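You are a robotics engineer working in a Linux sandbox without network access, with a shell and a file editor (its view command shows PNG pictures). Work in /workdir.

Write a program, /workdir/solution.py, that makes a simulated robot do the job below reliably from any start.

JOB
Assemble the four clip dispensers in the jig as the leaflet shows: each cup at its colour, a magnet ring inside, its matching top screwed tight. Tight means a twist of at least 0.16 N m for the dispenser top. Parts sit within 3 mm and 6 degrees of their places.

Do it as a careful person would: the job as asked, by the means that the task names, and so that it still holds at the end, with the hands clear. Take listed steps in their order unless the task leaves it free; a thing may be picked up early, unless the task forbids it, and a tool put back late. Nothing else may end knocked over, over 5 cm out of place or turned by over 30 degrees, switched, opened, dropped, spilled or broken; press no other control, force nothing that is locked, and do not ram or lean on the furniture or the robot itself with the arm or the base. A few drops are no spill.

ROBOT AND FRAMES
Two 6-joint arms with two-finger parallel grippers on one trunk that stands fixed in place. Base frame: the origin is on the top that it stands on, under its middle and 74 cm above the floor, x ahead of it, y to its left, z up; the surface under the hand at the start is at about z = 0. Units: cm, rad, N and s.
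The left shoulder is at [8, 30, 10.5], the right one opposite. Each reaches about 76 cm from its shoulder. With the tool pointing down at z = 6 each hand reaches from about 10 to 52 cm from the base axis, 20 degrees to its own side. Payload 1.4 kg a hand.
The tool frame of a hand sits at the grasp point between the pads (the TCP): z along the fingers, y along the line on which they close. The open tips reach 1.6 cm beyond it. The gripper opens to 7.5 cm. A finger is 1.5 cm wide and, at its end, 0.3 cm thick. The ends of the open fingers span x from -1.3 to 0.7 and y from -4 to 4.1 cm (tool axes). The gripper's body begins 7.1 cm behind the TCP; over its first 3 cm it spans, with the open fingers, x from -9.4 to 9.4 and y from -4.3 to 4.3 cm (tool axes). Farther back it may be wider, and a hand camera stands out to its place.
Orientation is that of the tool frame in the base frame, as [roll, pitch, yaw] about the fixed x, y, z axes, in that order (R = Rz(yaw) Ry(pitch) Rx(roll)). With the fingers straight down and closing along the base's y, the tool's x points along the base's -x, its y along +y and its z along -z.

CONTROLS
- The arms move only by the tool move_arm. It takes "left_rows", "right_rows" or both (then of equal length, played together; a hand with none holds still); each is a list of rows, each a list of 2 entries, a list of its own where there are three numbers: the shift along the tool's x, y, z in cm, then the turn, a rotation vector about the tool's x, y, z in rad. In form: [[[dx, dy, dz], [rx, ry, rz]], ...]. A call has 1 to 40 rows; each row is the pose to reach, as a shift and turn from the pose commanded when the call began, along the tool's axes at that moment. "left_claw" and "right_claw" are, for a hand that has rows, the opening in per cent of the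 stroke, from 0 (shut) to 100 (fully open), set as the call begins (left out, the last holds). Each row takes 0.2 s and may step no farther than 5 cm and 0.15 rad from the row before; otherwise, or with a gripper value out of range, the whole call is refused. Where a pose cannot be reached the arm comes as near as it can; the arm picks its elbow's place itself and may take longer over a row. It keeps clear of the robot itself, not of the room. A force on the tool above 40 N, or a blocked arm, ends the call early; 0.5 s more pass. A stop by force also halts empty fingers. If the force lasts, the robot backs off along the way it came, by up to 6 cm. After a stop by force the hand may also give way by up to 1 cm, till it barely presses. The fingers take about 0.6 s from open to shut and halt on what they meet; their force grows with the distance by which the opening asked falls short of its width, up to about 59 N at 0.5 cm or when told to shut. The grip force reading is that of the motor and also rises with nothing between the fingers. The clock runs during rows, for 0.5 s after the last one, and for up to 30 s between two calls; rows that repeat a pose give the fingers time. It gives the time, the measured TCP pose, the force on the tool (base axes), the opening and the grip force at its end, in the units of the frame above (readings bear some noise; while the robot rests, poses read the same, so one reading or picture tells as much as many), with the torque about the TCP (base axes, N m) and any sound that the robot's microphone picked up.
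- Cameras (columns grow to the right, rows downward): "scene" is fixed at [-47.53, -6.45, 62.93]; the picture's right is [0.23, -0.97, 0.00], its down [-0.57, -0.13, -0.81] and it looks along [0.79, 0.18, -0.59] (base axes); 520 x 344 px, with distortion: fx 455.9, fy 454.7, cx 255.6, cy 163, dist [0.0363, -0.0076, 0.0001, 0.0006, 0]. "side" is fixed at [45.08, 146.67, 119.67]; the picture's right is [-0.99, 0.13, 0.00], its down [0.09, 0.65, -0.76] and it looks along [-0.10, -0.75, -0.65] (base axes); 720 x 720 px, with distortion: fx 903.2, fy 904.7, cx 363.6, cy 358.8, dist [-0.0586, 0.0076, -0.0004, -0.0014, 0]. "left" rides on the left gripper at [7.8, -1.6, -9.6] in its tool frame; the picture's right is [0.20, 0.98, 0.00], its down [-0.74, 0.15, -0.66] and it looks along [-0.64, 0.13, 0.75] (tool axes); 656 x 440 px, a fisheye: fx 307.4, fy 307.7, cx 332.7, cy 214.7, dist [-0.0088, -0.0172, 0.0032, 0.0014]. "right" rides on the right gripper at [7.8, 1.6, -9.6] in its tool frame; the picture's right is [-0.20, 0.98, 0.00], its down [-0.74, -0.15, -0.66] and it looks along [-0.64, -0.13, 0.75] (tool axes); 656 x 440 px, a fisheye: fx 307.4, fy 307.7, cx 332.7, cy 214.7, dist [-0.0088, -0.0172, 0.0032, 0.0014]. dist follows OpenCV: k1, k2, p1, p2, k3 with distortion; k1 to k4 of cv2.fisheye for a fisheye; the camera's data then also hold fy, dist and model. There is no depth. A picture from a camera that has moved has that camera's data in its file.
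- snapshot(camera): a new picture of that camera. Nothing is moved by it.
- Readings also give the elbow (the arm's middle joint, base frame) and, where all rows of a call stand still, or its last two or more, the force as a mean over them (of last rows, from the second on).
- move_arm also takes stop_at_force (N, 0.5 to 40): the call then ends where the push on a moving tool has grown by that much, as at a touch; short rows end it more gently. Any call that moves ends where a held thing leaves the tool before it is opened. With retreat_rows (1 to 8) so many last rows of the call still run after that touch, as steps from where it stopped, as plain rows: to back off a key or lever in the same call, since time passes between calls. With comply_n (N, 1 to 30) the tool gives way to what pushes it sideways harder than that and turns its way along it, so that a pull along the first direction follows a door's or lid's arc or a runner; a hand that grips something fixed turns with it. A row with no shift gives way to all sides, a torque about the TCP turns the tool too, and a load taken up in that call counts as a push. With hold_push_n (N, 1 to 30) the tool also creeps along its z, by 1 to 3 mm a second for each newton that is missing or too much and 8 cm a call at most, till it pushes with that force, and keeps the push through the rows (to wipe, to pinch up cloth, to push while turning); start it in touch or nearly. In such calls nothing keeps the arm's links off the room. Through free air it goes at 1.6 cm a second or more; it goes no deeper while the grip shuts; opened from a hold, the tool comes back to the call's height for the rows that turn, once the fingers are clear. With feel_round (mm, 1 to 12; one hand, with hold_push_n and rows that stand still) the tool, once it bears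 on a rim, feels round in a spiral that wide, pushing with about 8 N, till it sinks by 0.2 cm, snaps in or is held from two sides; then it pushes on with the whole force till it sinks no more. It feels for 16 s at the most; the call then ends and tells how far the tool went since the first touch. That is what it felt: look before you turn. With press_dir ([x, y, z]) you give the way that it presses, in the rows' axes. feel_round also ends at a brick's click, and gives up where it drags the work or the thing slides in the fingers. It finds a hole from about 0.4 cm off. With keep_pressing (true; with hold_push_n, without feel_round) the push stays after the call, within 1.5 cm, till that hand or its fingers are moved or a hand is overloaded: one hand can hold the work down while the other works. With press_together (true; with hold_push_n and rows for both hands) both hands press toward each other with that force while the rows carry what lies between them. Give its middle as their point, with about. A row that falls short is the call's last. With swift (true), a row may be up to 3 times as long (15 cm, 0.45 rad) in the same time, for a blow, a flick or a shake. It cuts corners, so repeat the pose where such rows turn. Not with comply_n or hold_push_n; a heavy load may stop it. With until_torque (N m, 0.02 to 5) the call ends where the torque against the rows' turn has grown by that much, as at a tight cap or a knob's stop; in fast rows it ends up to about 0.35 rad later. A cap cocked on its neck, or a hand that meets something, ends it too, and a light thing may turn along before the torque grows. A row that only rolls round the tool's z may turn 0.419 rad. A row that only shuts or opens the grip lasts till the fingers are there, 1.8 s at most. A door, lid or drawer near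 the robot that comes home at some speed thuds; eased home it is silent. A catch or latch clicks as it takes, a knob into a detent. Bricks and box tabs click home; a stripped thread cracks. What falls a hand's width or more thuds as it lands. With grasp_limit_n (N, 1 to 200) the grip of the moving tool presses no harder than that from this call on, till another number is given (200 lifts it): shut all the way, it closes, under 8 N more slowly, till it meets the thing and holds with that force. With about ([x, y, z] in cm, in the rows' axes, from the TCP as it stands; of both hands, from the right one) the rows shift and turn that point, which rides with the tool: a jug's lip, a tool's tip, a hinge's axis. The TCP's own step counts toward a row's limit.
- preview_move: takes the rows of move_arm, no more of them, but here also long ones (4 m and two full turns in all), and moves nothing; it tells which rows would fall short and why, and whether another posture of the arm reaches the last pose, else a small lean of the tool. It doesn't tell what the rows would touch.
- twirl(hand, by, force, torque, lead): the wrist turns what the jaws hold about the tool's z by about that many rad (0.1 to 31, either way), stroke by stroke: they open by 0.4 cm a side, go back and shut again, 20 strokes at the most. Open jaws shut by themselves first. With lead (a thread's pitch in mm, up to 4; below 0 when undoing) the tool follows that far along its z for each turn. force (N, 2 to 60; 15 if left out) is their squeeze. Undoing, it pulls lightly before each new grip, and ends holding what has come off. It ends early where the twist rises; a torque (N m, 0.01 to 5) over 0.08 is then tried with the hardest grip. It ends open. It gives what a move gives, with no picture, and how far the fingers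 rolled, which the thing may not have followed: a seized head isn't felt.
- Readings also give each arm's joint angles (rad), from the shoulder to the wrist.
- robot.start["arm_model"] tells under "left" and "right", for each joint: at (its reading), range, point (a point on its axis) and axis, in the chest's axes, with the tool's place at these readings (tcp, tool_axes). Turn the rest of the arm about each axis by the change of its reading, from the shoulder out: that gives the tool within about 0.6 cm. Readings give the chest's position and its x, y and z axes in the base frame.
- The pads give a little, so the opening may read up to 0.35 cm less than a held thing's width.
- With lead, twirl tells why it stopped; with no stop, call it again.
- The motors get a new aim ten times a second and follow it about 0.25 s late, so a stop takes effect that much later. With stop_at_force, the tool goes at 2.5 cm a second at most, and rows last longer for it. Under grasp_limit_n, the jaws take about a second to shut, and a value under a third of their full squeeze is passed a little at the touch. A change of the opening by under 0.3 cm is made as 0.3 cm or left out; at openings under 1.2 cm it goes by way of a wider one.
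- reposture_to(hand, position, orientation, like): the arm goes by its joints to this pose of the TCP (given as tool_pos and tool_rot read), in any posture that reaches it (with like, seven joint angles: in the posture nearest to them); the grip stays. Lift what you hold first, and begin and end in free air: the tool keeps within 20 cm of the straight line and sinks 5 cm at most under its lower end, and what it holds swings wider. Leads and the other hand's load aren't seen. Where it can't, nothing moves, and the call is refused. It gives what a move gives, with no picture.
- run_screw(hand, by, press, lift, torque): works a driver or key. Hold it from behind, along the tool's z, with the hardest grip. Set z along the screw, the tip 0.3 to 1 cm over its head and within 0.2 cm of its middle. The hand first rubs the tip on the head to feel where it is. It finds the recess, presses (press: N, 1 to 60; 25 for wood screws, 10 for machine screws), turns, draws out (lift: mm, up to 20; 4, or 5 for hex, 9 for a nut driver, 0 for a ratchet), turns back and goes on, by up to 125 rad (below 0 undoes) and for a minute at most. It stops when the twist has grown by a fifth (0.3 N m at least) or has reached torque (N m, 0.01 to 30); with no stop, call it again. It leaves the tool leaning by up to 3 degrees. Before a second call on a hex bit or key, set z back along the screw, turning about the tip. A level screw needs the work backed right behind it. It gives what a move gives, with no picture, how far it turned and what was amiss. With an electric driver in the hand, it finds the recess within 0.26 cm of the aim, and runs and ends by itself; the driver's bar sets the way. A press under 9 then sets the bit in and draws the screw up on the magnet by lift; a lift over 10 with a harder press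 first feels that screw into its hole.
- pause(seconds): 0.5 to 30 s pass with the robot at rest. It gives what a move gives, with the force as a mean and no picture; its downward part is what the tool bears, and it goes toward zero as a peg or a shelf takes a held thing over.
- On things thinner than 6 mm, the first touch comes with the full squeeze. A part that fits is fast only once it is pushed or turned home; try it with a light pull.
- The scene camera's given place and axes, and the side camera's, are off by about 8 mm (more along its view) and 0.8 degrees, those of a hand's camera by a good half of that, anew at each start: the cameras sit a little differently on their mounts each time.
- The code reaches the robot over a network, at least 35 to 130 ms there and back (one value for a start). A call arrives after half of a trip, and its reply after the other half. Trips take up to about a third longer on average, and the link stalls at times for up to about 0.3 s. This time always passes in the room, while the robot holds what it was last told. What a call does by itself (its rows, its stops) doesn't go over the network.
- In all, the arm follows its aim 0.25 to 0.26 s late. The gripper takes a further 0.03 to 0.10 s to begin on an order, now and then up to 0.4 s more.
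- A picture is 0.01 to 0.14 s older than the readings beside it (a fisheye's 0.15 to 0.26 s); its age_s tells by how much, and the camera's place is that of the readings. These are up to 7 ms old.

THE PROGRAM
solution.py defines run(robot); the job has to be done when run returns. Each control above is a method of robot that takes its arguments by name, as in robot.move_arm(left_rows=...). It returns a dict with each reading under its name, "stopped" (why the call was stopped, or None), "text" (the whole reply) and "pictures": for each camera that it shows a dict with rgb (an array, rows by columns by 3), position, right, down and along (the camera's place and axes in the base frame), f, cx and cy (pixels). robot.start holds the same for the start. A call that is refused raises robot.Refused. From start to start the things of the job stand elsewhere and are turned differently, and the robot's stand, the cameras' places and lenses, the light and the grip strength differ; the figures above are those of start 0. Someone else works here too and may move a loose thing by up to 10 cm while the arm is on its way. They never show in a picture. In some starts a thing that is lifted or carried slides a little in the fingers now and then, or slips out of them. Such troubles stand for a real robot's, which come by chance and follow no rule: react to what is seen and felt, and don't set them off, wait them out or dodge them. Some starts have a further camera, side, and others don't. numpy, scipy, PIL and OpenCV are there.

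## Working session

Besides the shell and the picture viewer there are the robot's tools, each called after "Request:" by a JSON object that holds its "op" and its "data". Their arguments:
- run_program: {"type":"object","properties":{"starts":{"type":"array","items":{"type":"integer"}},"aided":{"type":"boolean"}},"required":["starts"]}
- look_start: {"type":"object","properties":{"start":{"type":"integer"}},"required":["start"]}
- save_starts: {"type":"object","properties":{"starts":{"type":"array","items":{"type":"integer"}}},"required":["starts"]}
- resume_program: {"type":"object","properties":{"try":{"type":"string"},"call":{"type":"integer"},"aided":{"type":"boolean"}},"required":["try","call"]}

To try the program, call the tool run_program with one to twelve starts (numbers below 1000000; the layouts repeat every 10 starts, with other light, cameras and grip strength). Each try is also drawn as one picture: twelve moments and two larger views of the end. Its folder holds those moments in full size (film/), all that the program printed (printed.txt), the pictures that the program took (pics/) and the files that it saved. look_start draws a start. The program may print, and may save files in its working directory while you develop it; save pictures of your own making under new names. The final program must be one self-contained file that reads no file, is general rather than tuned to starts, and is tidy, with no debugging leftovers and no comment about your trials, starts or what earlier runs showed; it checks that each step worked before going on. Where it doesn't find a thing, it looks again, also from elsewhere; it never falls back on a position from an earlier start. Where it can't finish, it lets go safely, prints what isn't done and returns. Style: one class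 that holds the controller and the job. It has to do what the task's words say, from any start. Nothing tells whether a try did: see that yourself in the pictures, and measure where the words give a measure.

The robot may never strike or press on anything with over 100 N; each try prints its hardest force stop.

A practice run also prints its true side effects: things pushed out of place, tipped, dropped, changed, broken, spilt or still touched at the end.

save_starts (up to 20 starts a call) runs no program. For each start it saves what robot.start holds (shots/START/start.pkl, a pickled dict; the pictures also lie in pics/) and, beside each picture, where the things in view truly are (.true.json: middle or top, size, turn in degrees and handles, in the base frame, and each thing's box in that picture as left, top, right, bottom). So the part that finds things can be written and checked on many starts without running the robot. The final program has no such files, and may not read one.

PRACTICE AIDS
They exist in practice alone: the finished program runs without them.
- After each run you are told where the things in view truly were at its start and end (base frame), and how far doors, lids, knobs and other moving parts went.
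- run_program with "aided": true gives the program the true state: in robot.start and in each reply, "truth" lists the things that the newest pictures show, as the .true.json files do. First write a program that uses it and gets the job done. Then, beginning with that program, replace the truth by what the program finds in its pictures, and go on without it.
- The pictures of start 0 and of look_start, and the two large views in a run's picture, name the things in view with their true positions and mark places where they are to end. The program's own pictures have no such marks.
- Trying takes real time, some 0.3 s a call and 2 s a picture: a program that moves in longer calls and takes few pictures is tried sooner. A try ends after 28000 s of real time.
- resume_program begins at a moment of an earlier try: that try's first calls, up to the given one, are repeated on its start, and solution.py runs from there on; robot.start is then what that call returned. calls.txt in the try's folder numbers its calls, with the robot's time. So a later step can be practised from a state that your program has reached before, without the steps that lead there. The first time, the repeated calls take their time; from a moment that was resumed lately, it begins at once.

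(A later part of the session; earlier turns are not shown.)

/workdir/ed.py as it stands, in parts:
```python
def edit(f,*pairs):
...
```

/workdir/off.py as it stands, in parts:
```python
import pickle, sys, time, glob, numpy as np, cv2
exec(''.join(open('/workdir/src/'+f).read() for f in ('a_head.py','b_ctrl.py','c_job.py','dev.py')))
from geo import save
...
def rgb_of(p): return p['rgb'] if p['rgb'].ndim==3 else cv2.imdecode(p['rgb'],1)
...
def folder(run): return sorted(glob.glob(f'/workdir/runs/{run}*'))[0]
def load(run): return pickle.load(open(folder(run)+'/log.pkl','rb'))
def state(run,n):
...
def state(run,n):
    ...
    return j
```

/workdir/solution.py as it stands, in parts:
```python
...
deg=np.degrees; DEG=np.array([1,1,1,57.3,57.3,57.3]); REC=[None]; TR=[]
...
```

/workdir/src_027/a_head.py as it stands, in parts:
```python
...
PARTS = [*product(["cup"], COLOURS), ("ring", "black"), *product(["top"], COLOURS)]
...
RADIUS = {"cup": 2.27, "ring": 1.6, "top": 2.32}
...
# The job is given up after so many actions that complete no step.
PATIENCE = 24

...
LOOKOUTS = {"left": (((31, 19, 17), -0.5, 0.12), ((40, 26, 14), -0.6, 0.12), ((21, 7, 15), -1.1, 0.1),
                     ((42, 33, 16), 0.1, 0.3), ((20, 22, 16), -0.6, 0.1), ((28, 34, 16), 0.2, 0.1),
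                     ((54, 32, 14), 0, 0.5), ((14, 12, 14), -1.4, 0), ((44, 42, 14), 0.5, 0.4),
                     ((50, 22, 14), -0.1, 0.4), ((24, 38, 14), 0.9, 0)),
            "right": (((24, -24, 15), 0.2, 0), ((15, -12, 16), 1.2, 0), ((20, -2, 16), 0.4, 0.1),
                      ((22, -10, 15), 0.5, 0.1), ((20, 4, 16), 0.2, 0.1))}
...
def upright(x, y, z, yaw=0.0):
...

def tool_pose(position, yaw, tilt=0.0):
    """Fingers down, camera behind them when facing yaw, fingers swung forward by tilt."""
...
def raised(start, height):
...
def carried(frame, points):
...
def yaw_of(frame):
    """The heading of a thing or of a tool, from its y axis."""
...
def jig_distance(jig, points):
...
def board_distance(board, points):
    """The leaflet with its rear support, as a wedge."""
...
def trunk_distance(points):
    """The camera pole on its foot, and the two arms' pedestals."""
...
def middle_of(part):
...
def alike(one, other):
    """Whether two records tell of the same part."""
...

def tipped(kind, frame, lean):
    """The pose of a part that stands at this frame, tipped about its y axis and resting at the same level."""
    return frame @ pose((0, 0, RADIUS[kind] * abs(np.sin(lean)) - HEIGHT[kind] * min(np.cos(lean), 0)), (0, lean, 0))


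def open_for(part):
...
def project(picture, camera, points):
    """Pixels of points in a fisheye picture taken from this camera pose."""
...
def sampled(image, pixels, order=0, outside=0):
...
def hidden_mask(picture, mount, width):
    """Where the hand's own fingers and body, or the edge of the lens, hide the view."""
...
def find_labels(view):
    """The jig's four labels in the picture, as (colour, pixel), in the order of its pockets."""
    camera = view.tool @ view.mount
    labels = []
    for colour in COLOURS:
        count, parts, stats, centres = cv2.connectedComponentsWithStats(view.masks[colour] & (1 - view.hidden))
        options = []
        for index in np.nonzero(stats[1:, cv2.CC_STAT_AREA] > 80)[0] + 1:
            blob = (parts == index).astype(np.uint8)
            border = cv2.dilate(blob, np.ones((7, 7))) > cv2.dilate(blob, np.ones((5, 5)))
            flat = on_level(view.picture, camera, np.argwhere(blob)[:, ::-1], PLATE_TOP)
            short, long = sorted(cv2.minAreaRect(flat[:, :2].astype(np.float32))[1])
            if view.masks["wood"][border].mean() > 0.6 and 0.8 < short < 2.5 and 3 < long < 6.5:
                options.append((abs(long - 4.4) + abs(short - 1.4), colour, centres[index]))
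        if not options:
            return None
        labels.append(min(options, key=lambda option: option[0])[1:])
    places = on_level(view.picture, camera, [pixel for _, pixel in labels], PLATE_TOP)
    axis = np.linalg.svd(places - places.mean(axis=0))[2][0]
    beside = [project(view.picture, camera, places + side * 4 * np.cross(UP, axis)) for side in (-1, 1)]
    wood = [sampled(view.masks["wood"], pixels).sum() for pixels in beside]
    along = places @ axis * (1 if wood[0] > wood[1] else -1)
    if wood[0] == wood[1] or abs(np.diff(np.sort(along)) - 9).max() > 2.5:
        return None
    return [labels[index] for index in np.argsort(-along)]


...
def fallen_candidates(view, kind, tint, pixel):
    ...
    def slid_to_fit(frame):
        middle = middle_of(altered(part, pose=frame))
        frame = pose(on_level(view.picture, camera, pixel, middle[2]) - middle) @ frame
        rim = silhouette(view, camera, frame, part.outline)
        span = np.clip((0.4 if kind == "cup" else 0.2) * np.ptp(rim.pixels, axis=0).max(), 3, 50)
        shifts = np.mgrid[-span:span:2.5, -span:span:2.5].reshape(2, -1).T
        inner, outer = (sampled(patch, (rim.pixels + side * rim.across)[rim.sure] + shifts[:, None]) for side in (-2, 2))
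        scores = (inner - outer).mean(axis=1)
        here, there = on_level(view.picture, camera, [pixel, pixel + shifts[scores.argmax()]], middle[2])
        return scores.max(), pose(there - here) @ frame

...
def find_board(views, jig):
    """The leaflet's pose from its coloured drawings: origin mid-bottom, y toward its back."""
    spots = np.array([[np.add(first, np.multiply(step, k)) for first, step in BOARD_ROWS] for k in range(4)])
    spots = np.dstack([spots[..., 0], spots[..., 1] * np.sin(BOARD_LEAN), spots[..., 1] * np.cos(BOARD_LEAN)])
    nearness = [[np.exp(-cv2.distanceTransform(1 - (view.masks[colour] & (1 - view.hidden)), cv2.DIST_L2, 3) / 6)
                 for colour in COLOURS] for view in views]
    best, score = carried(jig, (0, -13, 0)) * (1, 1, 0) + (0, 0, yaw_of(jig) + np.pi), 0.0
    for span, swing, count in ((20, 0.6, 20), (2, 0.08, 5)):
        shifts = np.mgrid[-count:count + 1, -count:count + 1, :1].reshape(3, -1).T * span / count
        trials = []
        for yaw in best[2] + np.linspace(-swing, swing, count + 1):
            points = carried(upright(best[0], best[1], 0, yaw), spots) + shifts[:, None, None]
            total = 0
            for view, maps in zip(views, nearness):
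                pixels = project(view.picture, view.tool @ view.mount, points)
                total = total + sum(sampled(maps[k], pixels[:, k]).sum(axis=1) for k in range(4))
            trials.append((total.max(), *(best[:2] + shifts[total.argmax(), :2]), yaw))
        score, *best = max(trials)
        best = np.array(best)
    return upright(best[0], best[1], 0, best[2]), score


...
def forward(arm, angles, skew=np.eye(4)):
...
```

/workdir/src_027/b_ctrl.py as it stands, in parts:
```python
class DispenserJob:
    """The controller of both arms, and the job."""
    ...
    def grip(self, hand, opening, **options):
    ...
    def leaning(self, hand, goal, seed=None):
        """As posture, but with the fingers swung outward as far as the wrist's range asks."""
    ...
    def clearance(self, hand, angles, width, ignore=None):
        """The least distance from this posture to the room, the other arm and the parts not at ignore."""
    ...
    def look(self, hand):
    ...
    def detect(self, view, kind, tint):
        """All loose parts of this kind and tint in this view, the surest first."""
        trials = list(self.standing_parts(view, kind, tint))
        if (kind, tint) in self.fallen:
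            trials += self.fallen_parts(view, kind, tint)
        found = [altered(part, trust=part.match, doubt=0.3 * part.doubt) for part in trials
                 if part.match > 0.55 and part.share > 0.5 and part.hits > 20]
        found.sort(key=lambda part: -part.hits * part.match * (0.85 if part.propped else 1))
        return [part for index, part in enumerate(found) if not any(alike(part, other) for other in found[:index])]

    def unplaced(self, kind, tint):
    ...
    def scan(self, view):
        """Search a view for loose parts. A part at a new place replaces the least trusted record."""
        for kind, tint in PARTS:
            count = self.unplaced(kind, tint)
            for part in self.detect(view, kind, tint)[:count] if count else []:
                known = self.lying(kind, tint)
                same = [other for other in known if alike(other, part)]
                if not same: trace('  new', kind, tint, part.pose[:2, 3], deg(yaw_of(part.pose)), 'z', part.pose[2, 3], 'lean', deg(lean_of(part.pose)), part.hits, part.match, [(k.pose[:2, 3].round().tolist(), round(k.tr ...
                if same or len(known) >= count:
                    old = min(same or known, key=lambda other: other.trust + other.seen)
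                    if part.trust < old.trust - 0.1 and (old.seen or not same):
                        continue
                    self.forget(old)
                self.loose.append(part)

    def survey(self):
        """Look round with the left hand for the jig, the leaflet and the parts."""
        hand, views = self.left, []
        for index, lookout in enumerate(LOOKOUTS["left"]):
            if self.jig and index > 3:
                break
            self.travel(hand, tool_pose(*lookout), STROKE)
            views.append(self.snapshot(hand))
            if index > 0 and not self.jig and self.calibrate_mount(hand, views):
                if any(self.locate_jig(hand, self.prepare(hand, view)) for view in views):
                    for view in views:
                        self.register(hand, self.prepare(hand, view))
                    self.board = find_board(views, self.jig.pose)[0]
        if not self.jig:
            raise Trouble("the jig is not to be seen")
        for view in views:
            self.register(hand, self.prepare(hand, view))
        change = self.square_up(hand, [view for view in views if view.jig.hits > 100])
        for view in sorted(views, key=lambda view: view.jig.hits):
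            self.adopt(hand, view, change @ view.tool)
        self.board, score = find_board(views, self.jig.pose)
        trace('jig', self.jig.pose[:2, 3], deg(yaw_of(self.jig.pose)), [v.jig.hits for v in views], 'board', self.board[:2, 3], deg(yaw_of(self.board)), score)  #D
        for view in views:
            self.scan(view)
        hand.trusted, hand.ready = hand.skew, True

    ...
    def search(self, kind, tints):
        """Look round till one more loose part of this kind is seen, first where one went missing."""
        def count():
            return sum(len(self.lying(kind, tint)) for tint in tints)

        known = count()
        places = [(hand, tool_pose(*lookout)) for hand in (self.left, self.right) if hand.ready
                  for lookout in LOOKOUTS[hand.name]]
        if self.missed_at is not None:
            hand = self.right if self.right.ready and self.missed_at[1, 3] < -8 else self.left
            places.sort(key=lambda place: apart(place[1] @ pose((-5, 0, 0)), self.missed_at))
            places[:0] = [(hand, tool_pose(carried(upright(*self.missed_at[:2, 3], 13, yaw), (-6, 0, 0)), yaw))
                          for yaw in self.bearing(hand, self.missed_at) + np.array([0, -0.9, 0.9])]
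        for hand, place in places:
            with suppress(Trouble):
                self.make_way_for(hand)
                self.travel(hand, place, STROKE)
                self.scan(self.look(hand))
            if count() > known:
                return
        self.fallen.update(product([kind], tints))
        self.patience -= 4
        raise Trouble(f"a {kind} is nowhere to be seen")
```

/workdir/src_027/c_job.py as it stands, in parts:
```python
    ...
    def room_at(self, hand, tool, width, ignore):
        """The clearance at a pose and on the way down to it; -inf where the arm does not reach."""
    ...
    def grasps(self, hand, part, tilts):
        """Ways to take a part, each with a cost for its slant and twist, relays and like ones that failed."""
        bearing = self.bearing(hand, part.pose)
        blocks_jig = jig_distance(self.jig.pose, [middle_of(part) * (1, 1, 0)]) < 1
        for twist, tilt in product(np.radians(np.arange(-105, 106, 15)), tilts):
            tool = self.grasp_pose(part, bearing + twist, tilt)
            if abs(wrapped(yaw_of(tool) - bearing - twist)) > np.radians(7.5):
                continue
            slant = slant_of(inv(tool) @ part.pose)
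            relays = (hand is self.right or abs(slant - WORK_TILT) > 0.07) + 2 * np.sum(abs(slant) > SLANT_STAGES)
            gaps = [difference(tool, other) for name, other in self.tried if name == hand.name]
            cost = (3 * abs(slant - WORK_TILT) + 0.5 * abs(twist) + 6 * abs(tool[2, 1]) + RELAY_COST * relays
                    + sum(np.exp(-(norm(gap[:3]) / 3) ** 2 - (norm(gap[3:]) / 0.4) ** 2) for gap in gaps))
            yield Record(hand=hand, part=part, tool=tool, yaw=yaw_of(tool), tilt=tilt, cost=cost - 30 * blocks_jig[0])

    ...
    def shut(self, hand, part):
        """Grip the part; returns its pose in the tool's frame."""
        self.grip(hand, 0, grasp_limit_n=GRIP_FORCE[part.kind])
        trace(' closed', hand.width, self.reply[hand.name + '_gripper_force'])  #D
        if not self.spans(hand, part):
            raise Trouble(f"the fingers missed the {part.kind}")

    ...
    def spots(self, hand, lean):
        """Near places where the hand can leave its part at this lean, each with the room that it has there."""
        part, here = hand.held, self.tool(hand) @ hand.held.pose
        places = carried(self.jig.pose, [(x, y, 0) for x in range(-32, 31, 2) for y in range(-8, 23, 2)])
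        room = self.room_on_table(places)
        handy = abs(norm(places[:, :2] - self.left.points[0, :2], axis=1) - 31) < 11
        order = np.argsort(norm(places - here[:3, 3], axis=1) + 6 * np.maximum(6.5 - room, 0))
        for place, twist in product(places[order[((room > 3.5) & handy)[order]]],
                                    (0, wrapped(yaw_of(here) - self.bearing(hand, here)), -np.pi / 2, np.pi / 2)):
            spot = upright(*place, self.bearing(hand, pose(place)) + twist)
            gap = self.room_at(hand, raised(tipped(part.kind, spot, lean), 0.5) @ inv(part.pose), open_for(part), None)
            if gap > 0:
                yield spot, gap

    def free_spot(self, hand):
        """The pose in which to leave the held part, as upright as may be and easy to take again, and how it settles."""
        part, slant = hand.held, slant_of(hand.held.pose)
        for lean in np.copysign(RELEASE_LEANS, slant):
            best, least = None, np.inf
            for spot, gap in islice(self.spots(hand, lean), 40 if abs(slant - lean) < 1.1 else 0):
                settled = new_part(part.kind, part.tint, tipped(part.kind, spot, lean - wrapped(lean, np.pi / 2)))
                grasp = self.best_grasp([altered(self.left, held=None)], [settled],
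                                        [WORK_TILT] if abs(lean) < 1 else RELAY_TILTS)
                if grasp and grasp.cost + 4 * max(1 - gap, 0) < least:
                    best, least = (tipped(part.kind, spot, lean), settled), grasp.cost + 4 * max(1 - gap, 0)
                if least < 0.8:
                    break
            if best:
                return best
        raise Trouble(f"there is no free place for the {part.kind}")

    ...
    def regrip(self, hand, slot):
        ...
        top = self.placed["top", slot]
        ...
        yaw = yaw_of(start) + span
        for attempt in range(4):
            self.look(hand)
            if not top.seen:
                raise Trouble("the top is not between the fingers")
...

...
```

```bash
cd /workdir && cat > t76.py <<'E'
from off import *
run='027_start150'; L=load(run); j=state(run,min(pickle.load(open(folder(run)+'/states.pkl','rb')))); j.loose=[]
G=np.array([(x,y,1.5) for x in range(76,-5,-3) for y in range(60,-41,-2)],float); best=np.full(len(G),99.); cnt=np.zeros(len(G),int)
for h in (j.left,j.right):
    pic=L[0][2]['pictures'][h.name]; pic={**pic,'rgb':rgb_of(pic)}; hid=cv2.dilate(hidden_mask(pic,h.mount,7.5),np.ones((35,35),np.uint8),borderValue=1)
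    for lk in LOOKOUTS[h.name]:
        a=j.leaning(h,tool_pose(*lk))
        if a is None: print('unreach',h.name,lk); continue
        c=j.clearance(h,a,7.5)
        if c<2.5: print('tight',h.name,lk,round(c,1))
        cam=forward(h,a,h.skew)@h.mount; d=norm(G-cam[:3,3],axis=1); ok=(sampled(hid,project(pic,cam,G),outside=1)==0)
        line=np.linspace(G,cam[:3,3],30); ok&=np.minimum(board_distance(j.board,line.reshape(-1,3)),trunk_distance(line.reshape(-1,3))).reshape(30,-1).min(0)>0
        best=np.where(ok,np.minimum(best,d),best); cnt+=ok&(d<33)
solid=np.minimum(board_distance(j.board,G),trunk_distance(G))<0; jig=jig_distance(j.jig.pose,G)<0
s=''.join('#' if a else '=' if b else str(min(c,9)) if c else '.' if d<42 else ' ' for a,b,c,d in zip(solid,jig,cnt,best))
for i in range(0,len(s),51): print('%3d'%G[i,0],s[i:i+51])
print('    '+''.join('%-5d'%y for y in range(60,-41,-10)))
E
python3 t76.py
```

```text
 76           ..............      ##                   
 73     ..    ................. ######                 
 70   ...... ...111111........#########                
 67 ........11111111111111...###########               
 64 ......111111111222222221.#############             
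 61 .....111112333333222222222#############            
 58 ...1122222333333333222222211############           
 55 ...22222335555443444222211111#############         
 52 ..12222255555443333333311111111############        
 49 .1111245554444433333==32111111  #############.     
 46 1111133333443333222====111... ...###########.      
 43 11112223332333344444=22==11........########....    
 40 1112222233345553334432====1.........#####........  
 37 11122232122333434455444==3==......11..##11111......
 34 1112233231223344446565554====1122111...222211...11.
 31 11112322223444444555666655==44=33244433233333111111
 28 ....222223333333344556665555====5544544443333321111
 25 ....1222333333332123344654555==56655554444333322111
 22 ...111123333322111233345546666776555555444432221111
 19 ...111122212221111223444566676765555555544332111111
 16 ...2222211111  ..1223444456665677664433321      111
 13 ...1111111111  ..11114333445533322322221.          
 10 ....11111111 ##### ..123333231112221111..  #####   
  7 .....1111111 #####    1112222222222111...  #####   
  4 ......111111 #####     111111###22111...   #####   
  1 .......111    ###      11111#####1111...    ###    
 -2  .......               11111#####111...            
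    60   50   40   30   20   10   0    -10  -20  -30  -40  
```

```bash
cd /workdir && PYTHONPATH=. python3 - <<'E'
from ed import edit
edit('a_head.py','''                     ((50, 22, 14), -0.1, 0.4), ((24, 38, 14), 0.9, 0)),''','''                     ((50, 22, 14), -0.1, 0.4), ((24, 38, 14), 0.9, 0), ((23, 29, 15), 1.8, 0),
                     ((15, -7, 14), -1.8, 0.1), ((62, 34, 13), -0.2, 0.7)),''',
'''def tipped(kind''','''def in_line(one, other, eye):
    """Whether two records, as seen from here, may stand for the same patch of a picture."""
    ray = middle_of(one) - eye
    return norm(np.cross(middle_of(other) - eye, ray)) < 2.5 * norm(ray)


def tipped(kind''')
edit('b_ctrl.py','''        return [part for index, part in enumerate(found) if not any(alike(part, other) for other in found[:index])]
''','''        eye = (view.tool @ view.mount)[:3, 3]
        return [part for k, part in enumerate(found) if not any(in_line(part, other, eye) for other in found[:k])]
''',
'''        for kind, tint in PARTS:
            count = self.unplaced''','''        self.loose = [part for k, part in enumerate(self.loose)
                      if not any(alike(part, other) for other in self.loose[:k])]
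        for kind, tint in PARTS:
            count = self.unplaced''')
E
python3 t76.py | sed -n '1,8p;21,32p'
```

```text
 76 ......11111111111111........  ##                   
 73 ...1111111111111111111......######                 
 70 ..1111111111222222111111..#########                
 67 .111111122222222222222111###########               
 64 ...1112222222223333333321#############             
 61 .....122222333333222233222#############            
 58 ...1122222333333333222222211############           
 55 ...22222335555443444222211111#############         
 16 ...222221222211112334544456665688775544432......111
 13 ...1111111211  112222543344553343343333211......   
 10 ....11111111 #####111234333231123332222111.#####   
  7 .....1111111 #####11112212222223333211.....#####   
  4 ......111111 #####11111211111###33222...   #####   
  1 .......111    ### .....11111#####22221..    ###    
 -2  .......          .....11111#####12211.            
    60   50   40   30   20   10   0    -10  -20  -30  -40  
```

```bash
cd /workdir && PYTHONPATH=. python3 - <<'E'
from ed import edit
edit('a_head.py','''< 2.5 * norm(ray)''','''< RADIUS[one.kind] * norm(ray)''')
E
for a in "154 312 460" "151 438 530"; do set -- $a; echo "== $1"; ./tr.sh 027_start$1 $2 $3 130 | grep "PICK\|TROUBLE\|DROP\|SET DOWN\|OVER\| placed\| new \|closed\|LOST\|suits" | sed 's/\[(.*//; s/  */ /g; s/TROUBLE/!/' | head -34; done
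```

```text
== 154
312 DROP cup green [32.3 8.69 4.15] jig [-4.52 2.19 4.15] left 1.07 of 15.93
315 ! test drop
318 new cup green [36.7 0.18] 47.50 z 2.38 lean 90.07 43 0.61 []
318 PICK right cup green [36.7 0.18] yaw 47.50 tilt 6.88 room 1.15 cost 15.38
322 ! the cup is no longer where it was
333 new cup green [32.8 10.99] 136.76 z 3.13 lean 88.06 43 0.61 []
333 PICK left cup green [32.8 10.99] yaw -47.15 tilt 29.22 room 1.02 cost 10.73
335 ! the cup is no longer where it was
340 new cup green [39.78 4.34] -129.81 z 2.35 lean 91.78 37 1.00 []
340 PICK right cup green [39.78 4.34] yaw 50.19 tilt 51.57 room 0.98 cost 9.23
343 ! the cup is no longer where it was
351 new cup green [35.36 4.66] -45.48 z 1.56 lean 51.97 34 0.64 []
351 PICK left cup green [35.36 4.66] yaw -45.48 tilt -0.57 room 1.58 cost 5.31
358 closed 4.47 31.50
360 suits 0.17 0.42 53.89
360 SET DOWN [20.02 -9.43] -81.15 lean 9.74 slant 60.70
367 PICK left cup green [19.83 -8.99] yaw -81.12 tilt 6.88 room 3.05 cost 0.13
372 ! the cup is not between the fingers
377 PICK left cup green [20.53 -8.76] yaw 9.70 tilt 6.88 room 1.64 cost 0.66
379 ! the cup is no longer where it was
382 new cup green [ 28.94 -11.52] -160.55 z 5.51 lean 138.48 26 0.62 
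382 PICK right cup green [19.94 -6.71] yaw 100.22 tilt 36.67 room 1.43 cost 6.18
390 closed 4.35 26.20
392 SET DOWN [ 15.78 -10.83] -26.99 lean 0.00 slant -55.88
399 PICK left cup green [ 15.86 -10.95] yaw -27.34 tilt 6.88 room 3.05 cost 0.39
407 closed 4.35 31.30
409 LOST cup 2
409 SET DOWN [ 15.78 -10.83] -76.55 lean 0.00 slant 6.11
415 PICK left ring black [30.49 18.9 ] yaw -24.39 tilt 6.88 room 1.32 cost 0.00
422 closed 3.07 36.80
424 OVER ring black 0.00
427 DROP ring black [37.02 22.22 8.91] jig [8.36 8.46 8.91] left 9.57 of 23.31
430 ! test drop
433 new ring black [36.98 22.26] 0.00 z -0.00 lean 0.00 55 1.00 []
== 151
438 DROP ring black [24.88 5.05 9.01] jig [-12.6 5.11 9.01] left 5.06 of 20.42
441 ! test drop
444 new ring black [24.76 5.18] -8.00 z 1.29 lean 2.27 33 0.60 []
444 PICK left ring black [24.76 5.18] yaw -52.90 tilt 6.88 room 0.89 cost -28.62
454 ! the ring is not between the fingers
459 PICK left ring black [24.85 5.12] yaw -52.85 tilt 6.88 room 0.57 cost -26.44
463 ! the ring is not between the fingers
468 PICK left ring black [24.78 5.18] yaw -52.88 tilt 6.88 room 0.75 cost -26.12
474 ! the ring is not between the fingers
479 PICK left ring black [24.76 5.22] yaw -52.87 tilt 6.88 room 0.79 cost -25.35
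485 ! the ring is not between the fingers
490 PICK right ring black [24.81 5.16] yaw 121.85 tilt 6.88 room 0.57 cost -24.45
496 ! the ring is not between the fingers
501 PICK right ring black [24.89 4.91] yaw -43.41 tilt 6.88 room 0.58 cost -23.98
515 closed 0.00 39.20
515 ! the fingers missed the ring
520 PICK left ring black [24.15 3.97] yaw -40.10 tilt 6.88 room 0.57 cost -24.89
```

```bash
cd /workdir && PYTHONPATH=. python3 - <<'E'
from ed import edit
edit('a_head.py','PATIENCE = 24','PATIENCE = 36',
'''    best, score = carried(jig, (0, -13, 0)) * (1, 1, 0) + (0, 0, yaw_of(jig) + np.pi), 0.0
''','''    best = carried(jig, (0, -13, 0)) * (1, 1, 0) + (0, 0, yaw_of(jig) + np.pi)
''','''        score, *best = max(trials)
        best = np.array(best)
    return upright(best[0], best[1], 0, best[2]), score
''','''        best = np.array(max(trials)[1:])
    return upright(best[0], best[1], 0, best[2])
''')
edit('b_ctrl.py','self.patience -= 4','self.patience -= 7','find_board(views, self.jig.pose)[0]','find_board(views, self.jig.pose)','self.board, score = find_board','self.board = find_board',', deg(yaw_of(self.board)), score)',', deg(yaw_of(self.board)))')
edit('c_job.py','''        """Grip the part; returns its pose in the tool's frame."""
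        self.grip(hand, 0, grasp''','''        self.grip(hand, 0, grasp''','''        for attempt in range(4):
            self.look(hand)
            if not top.seen''','''        for _ in range(4):
            self.look(hand)
            if not top.seen''')
E
cat > mkfinal <<'E'
#!/bin/bash
cd /workdir/src; (cat a_head.py b_ctrl.py c_job.py | grep -v '#D$'; printf '\n\ndef run(robot):\n    DispenserJob(robot).run()\n') > ../solution.py; cd ..; python3 -m py_compile solution.py; python3 lint.py
E
cat > lint.py <<'E'
import ast,re,collections,builtins
src=open('solution.py').read(); t=ast.parse(src)
for i,l in enumerate(src.split('\n'),1):
    if len(l)>118: print('long',i,len(l))
    if l!=l.rstrip(): print('trail',i)
names=collections.Counter(n.id for n in ast.walk(t) if isinstance(n,ast.Name) and isinstance(n.ctx,ast.Load)); attrs=collections.Counter(n.attr for n in ast.walk(t) if isinstance(n,ast.Attribute) and isinstance(n.ctx,ast.Load))
top=set()
for n in t.body:
    if isinstance(n,(ast.FunctionDef,ast.ClassDef)): top.add(n.name)
    elif isinstance(n,ast.Assign): top|={x.id for x in ast.walk(n) if isinstance(x,ast.Name) and isinstance(x.ctx,ast.Store)}
    elif isinstance(n,(ast.Import,ast.ImportFrom)): top|={(a.asname or a.name) for a in n.names}
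print('unused top',[n for n in top if not names[n] and n!='run'])
C=[n for n in t.body if isinstance(n,ast.ClassDef)][-1]
print('unused methods',[f.name for f in C.body if isinstance(f,ast.FunctionDef) and not attrs[f.name] and f.name!='__init__'])
st={n.attr for n in ast.walk(t) if isinstance(n,ast.Attribute) and isinstance(n.ctx,ast.Store)}|{k.arg for n in ast.walk(t) if isinstance(n,ast.Call) and getattr(n.func,'id','') in('Record','altered') for k in n.keywords if k.arg}
print('unread attrs',[a for a in st if not attrs[a]])
for f in [n for n in t.body if isinstance(n,ast.FunctionDef)]+[n for n in C.body if isinstance(n,ast.FunctionDef)]:
    S={n.id for n in ast.walk(f) if isinstance(n,ast.Name) and isinstance(n.ctx,ast.Store)}|{a.arg for n in ast.walk(f) if isinstance(n,ast.arguments) for a in n.args+[x for x in (n.vararg,n.kwarg) if x]}|{n.name for n in ast.walk(f) if isinstance(n,(ast.FunctionDef,ast.ExceptHandler)) and n is not f and n.name}
    Ld={n.id for n in ast.walk(f) if isinstance(n,ast.Name) and isinstance(n.ctx,ast.Load)}
    u=S-Ld-{'_','self'}; d=Ld-S-top-set(dir(builtins))
    if u or d: print(f.name,'unused',u,'undefined',d)
print(len(src.split('\n')),'lines')
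E
chmod +x mkfinal; ./mkfinal
```

```text
long 627 121
long 1319 119
long 1492 119
long 1497 120
unused top []
unused methods []
unread attrs []
find_labels unused {'count'} undefined set()
1839 lines
```

```bash
cd /workdir && PYTHONPATH=. python3 - <<'E'
from ed import edit
edit('a_head.py','''        count, parts, stats, centres = cv2.connectedComponentsWithStats(view.masks[colour] & (1 - view.hidden))''','''        parts, stats, centres = cv2.connectedComponentsWithStats(view.masks[colour] & (1 - view.hidden))[1:]''',
'''        inner, outer = (sampled(patch, (rim.pixels + side * rim.across)[rim.sure] + shifts[:, None]) for side in (-2, 2))
''','''        inner, outer = (sampled(patch, (rim.pixels + side * rim.across)[rim.sure] + shifts[:, None])
                        for side in (-2, 2))
''')
edit('c_job.py','''            yield Record(hand=hand, part=part, tool=tool, yaw=yaw_of(tool), tilt=tilt, cost=cost - 30 * blocks_jig[0])''','''            yield Record(hand=hand, part=part, tool=tool, yaw=yaw_of(tool), tilt=tilt, cost=cost - urgency)''',
'''        blocks_jig = jig_distance(self.jig.pose, [middle_of(part) * (1, 1, 0)]) < 1
''','''        # What has fallen onto the jig is in the way of the work, so it is taken first.
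        urgency = 30 if jig_distance(self.jig.pose, [middle_of(part) * (1, 1, 0)])[0] < 1 else 0
''',
'''"""The pose in which to leave the held part, as upright as may be and easy to take again, and how it settles."""''','''"""A pose to leave the held part in, as upright as may be and easy to take again, and how it settles."""''',
'''            gap = self.room_at(hand, raised(tipped(part.kind, spot, lean), 0.5) @ inv(part.pose), open_for(part), None)
''','''            tool = raised(tipped(part.kind, spot, lean), 0.5) @ inv(part.pose)
            gap = self.room_at(hand, tool, open_for(part), None)
''')
E
./mkfinal; cp solution.py final_028.py; cp -r src src_028; grep -n "#" solution.py | grep -v "^[0-9]*:# ---\|    # ---" | wc -l; tail -30 solution.py
```

```text
long 1320 119
unused top []
unused methods []
unread attrs []
1842 lines
21
        while self.open_steps() and self.patience > 0:
            count = len(self.done)
            self.attempt(self.advance)
            self.patience = PATIENCE if len(self.done) > count else self.patience - 1

    def leave(self):
        """Put down whatever is still held and take both hands clear."""
        for hand in (self.right, self.left):
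            for _ in range(3):
                if hand.held:
                    self.attempt(lambda: self.set_down(hand))
            self.attempt(lambda: self.park(hand))

    def run(self):
        for hand in (self.left, self.right):
            self.anchor(hand)
        self.attempt(self.survey)
        if self.left.ready:
            self.attempt(self.enlist_right)
            self.work()
        self.leave()
        if self.open_steps():
            print(f"Stopped because {self.trouble}. Not done:",
                  ", ".join(f"the {self.order[slot]} dispenser's {kind}" for kind, slot in self.open_steps()))
        else:
            print("All four dispensers are assembled.")


def run(robot):
    DispenserJob(robot).run()
```

```bash
cd /workdir && sed -n 1320p solution.py; ./mk full && echo built
```

```text
        return raised(tool, max(0, floor + 0.15 - carried(tool, np.vstack(finger_points(open_for(part))))[:, 2].min()))
built
```

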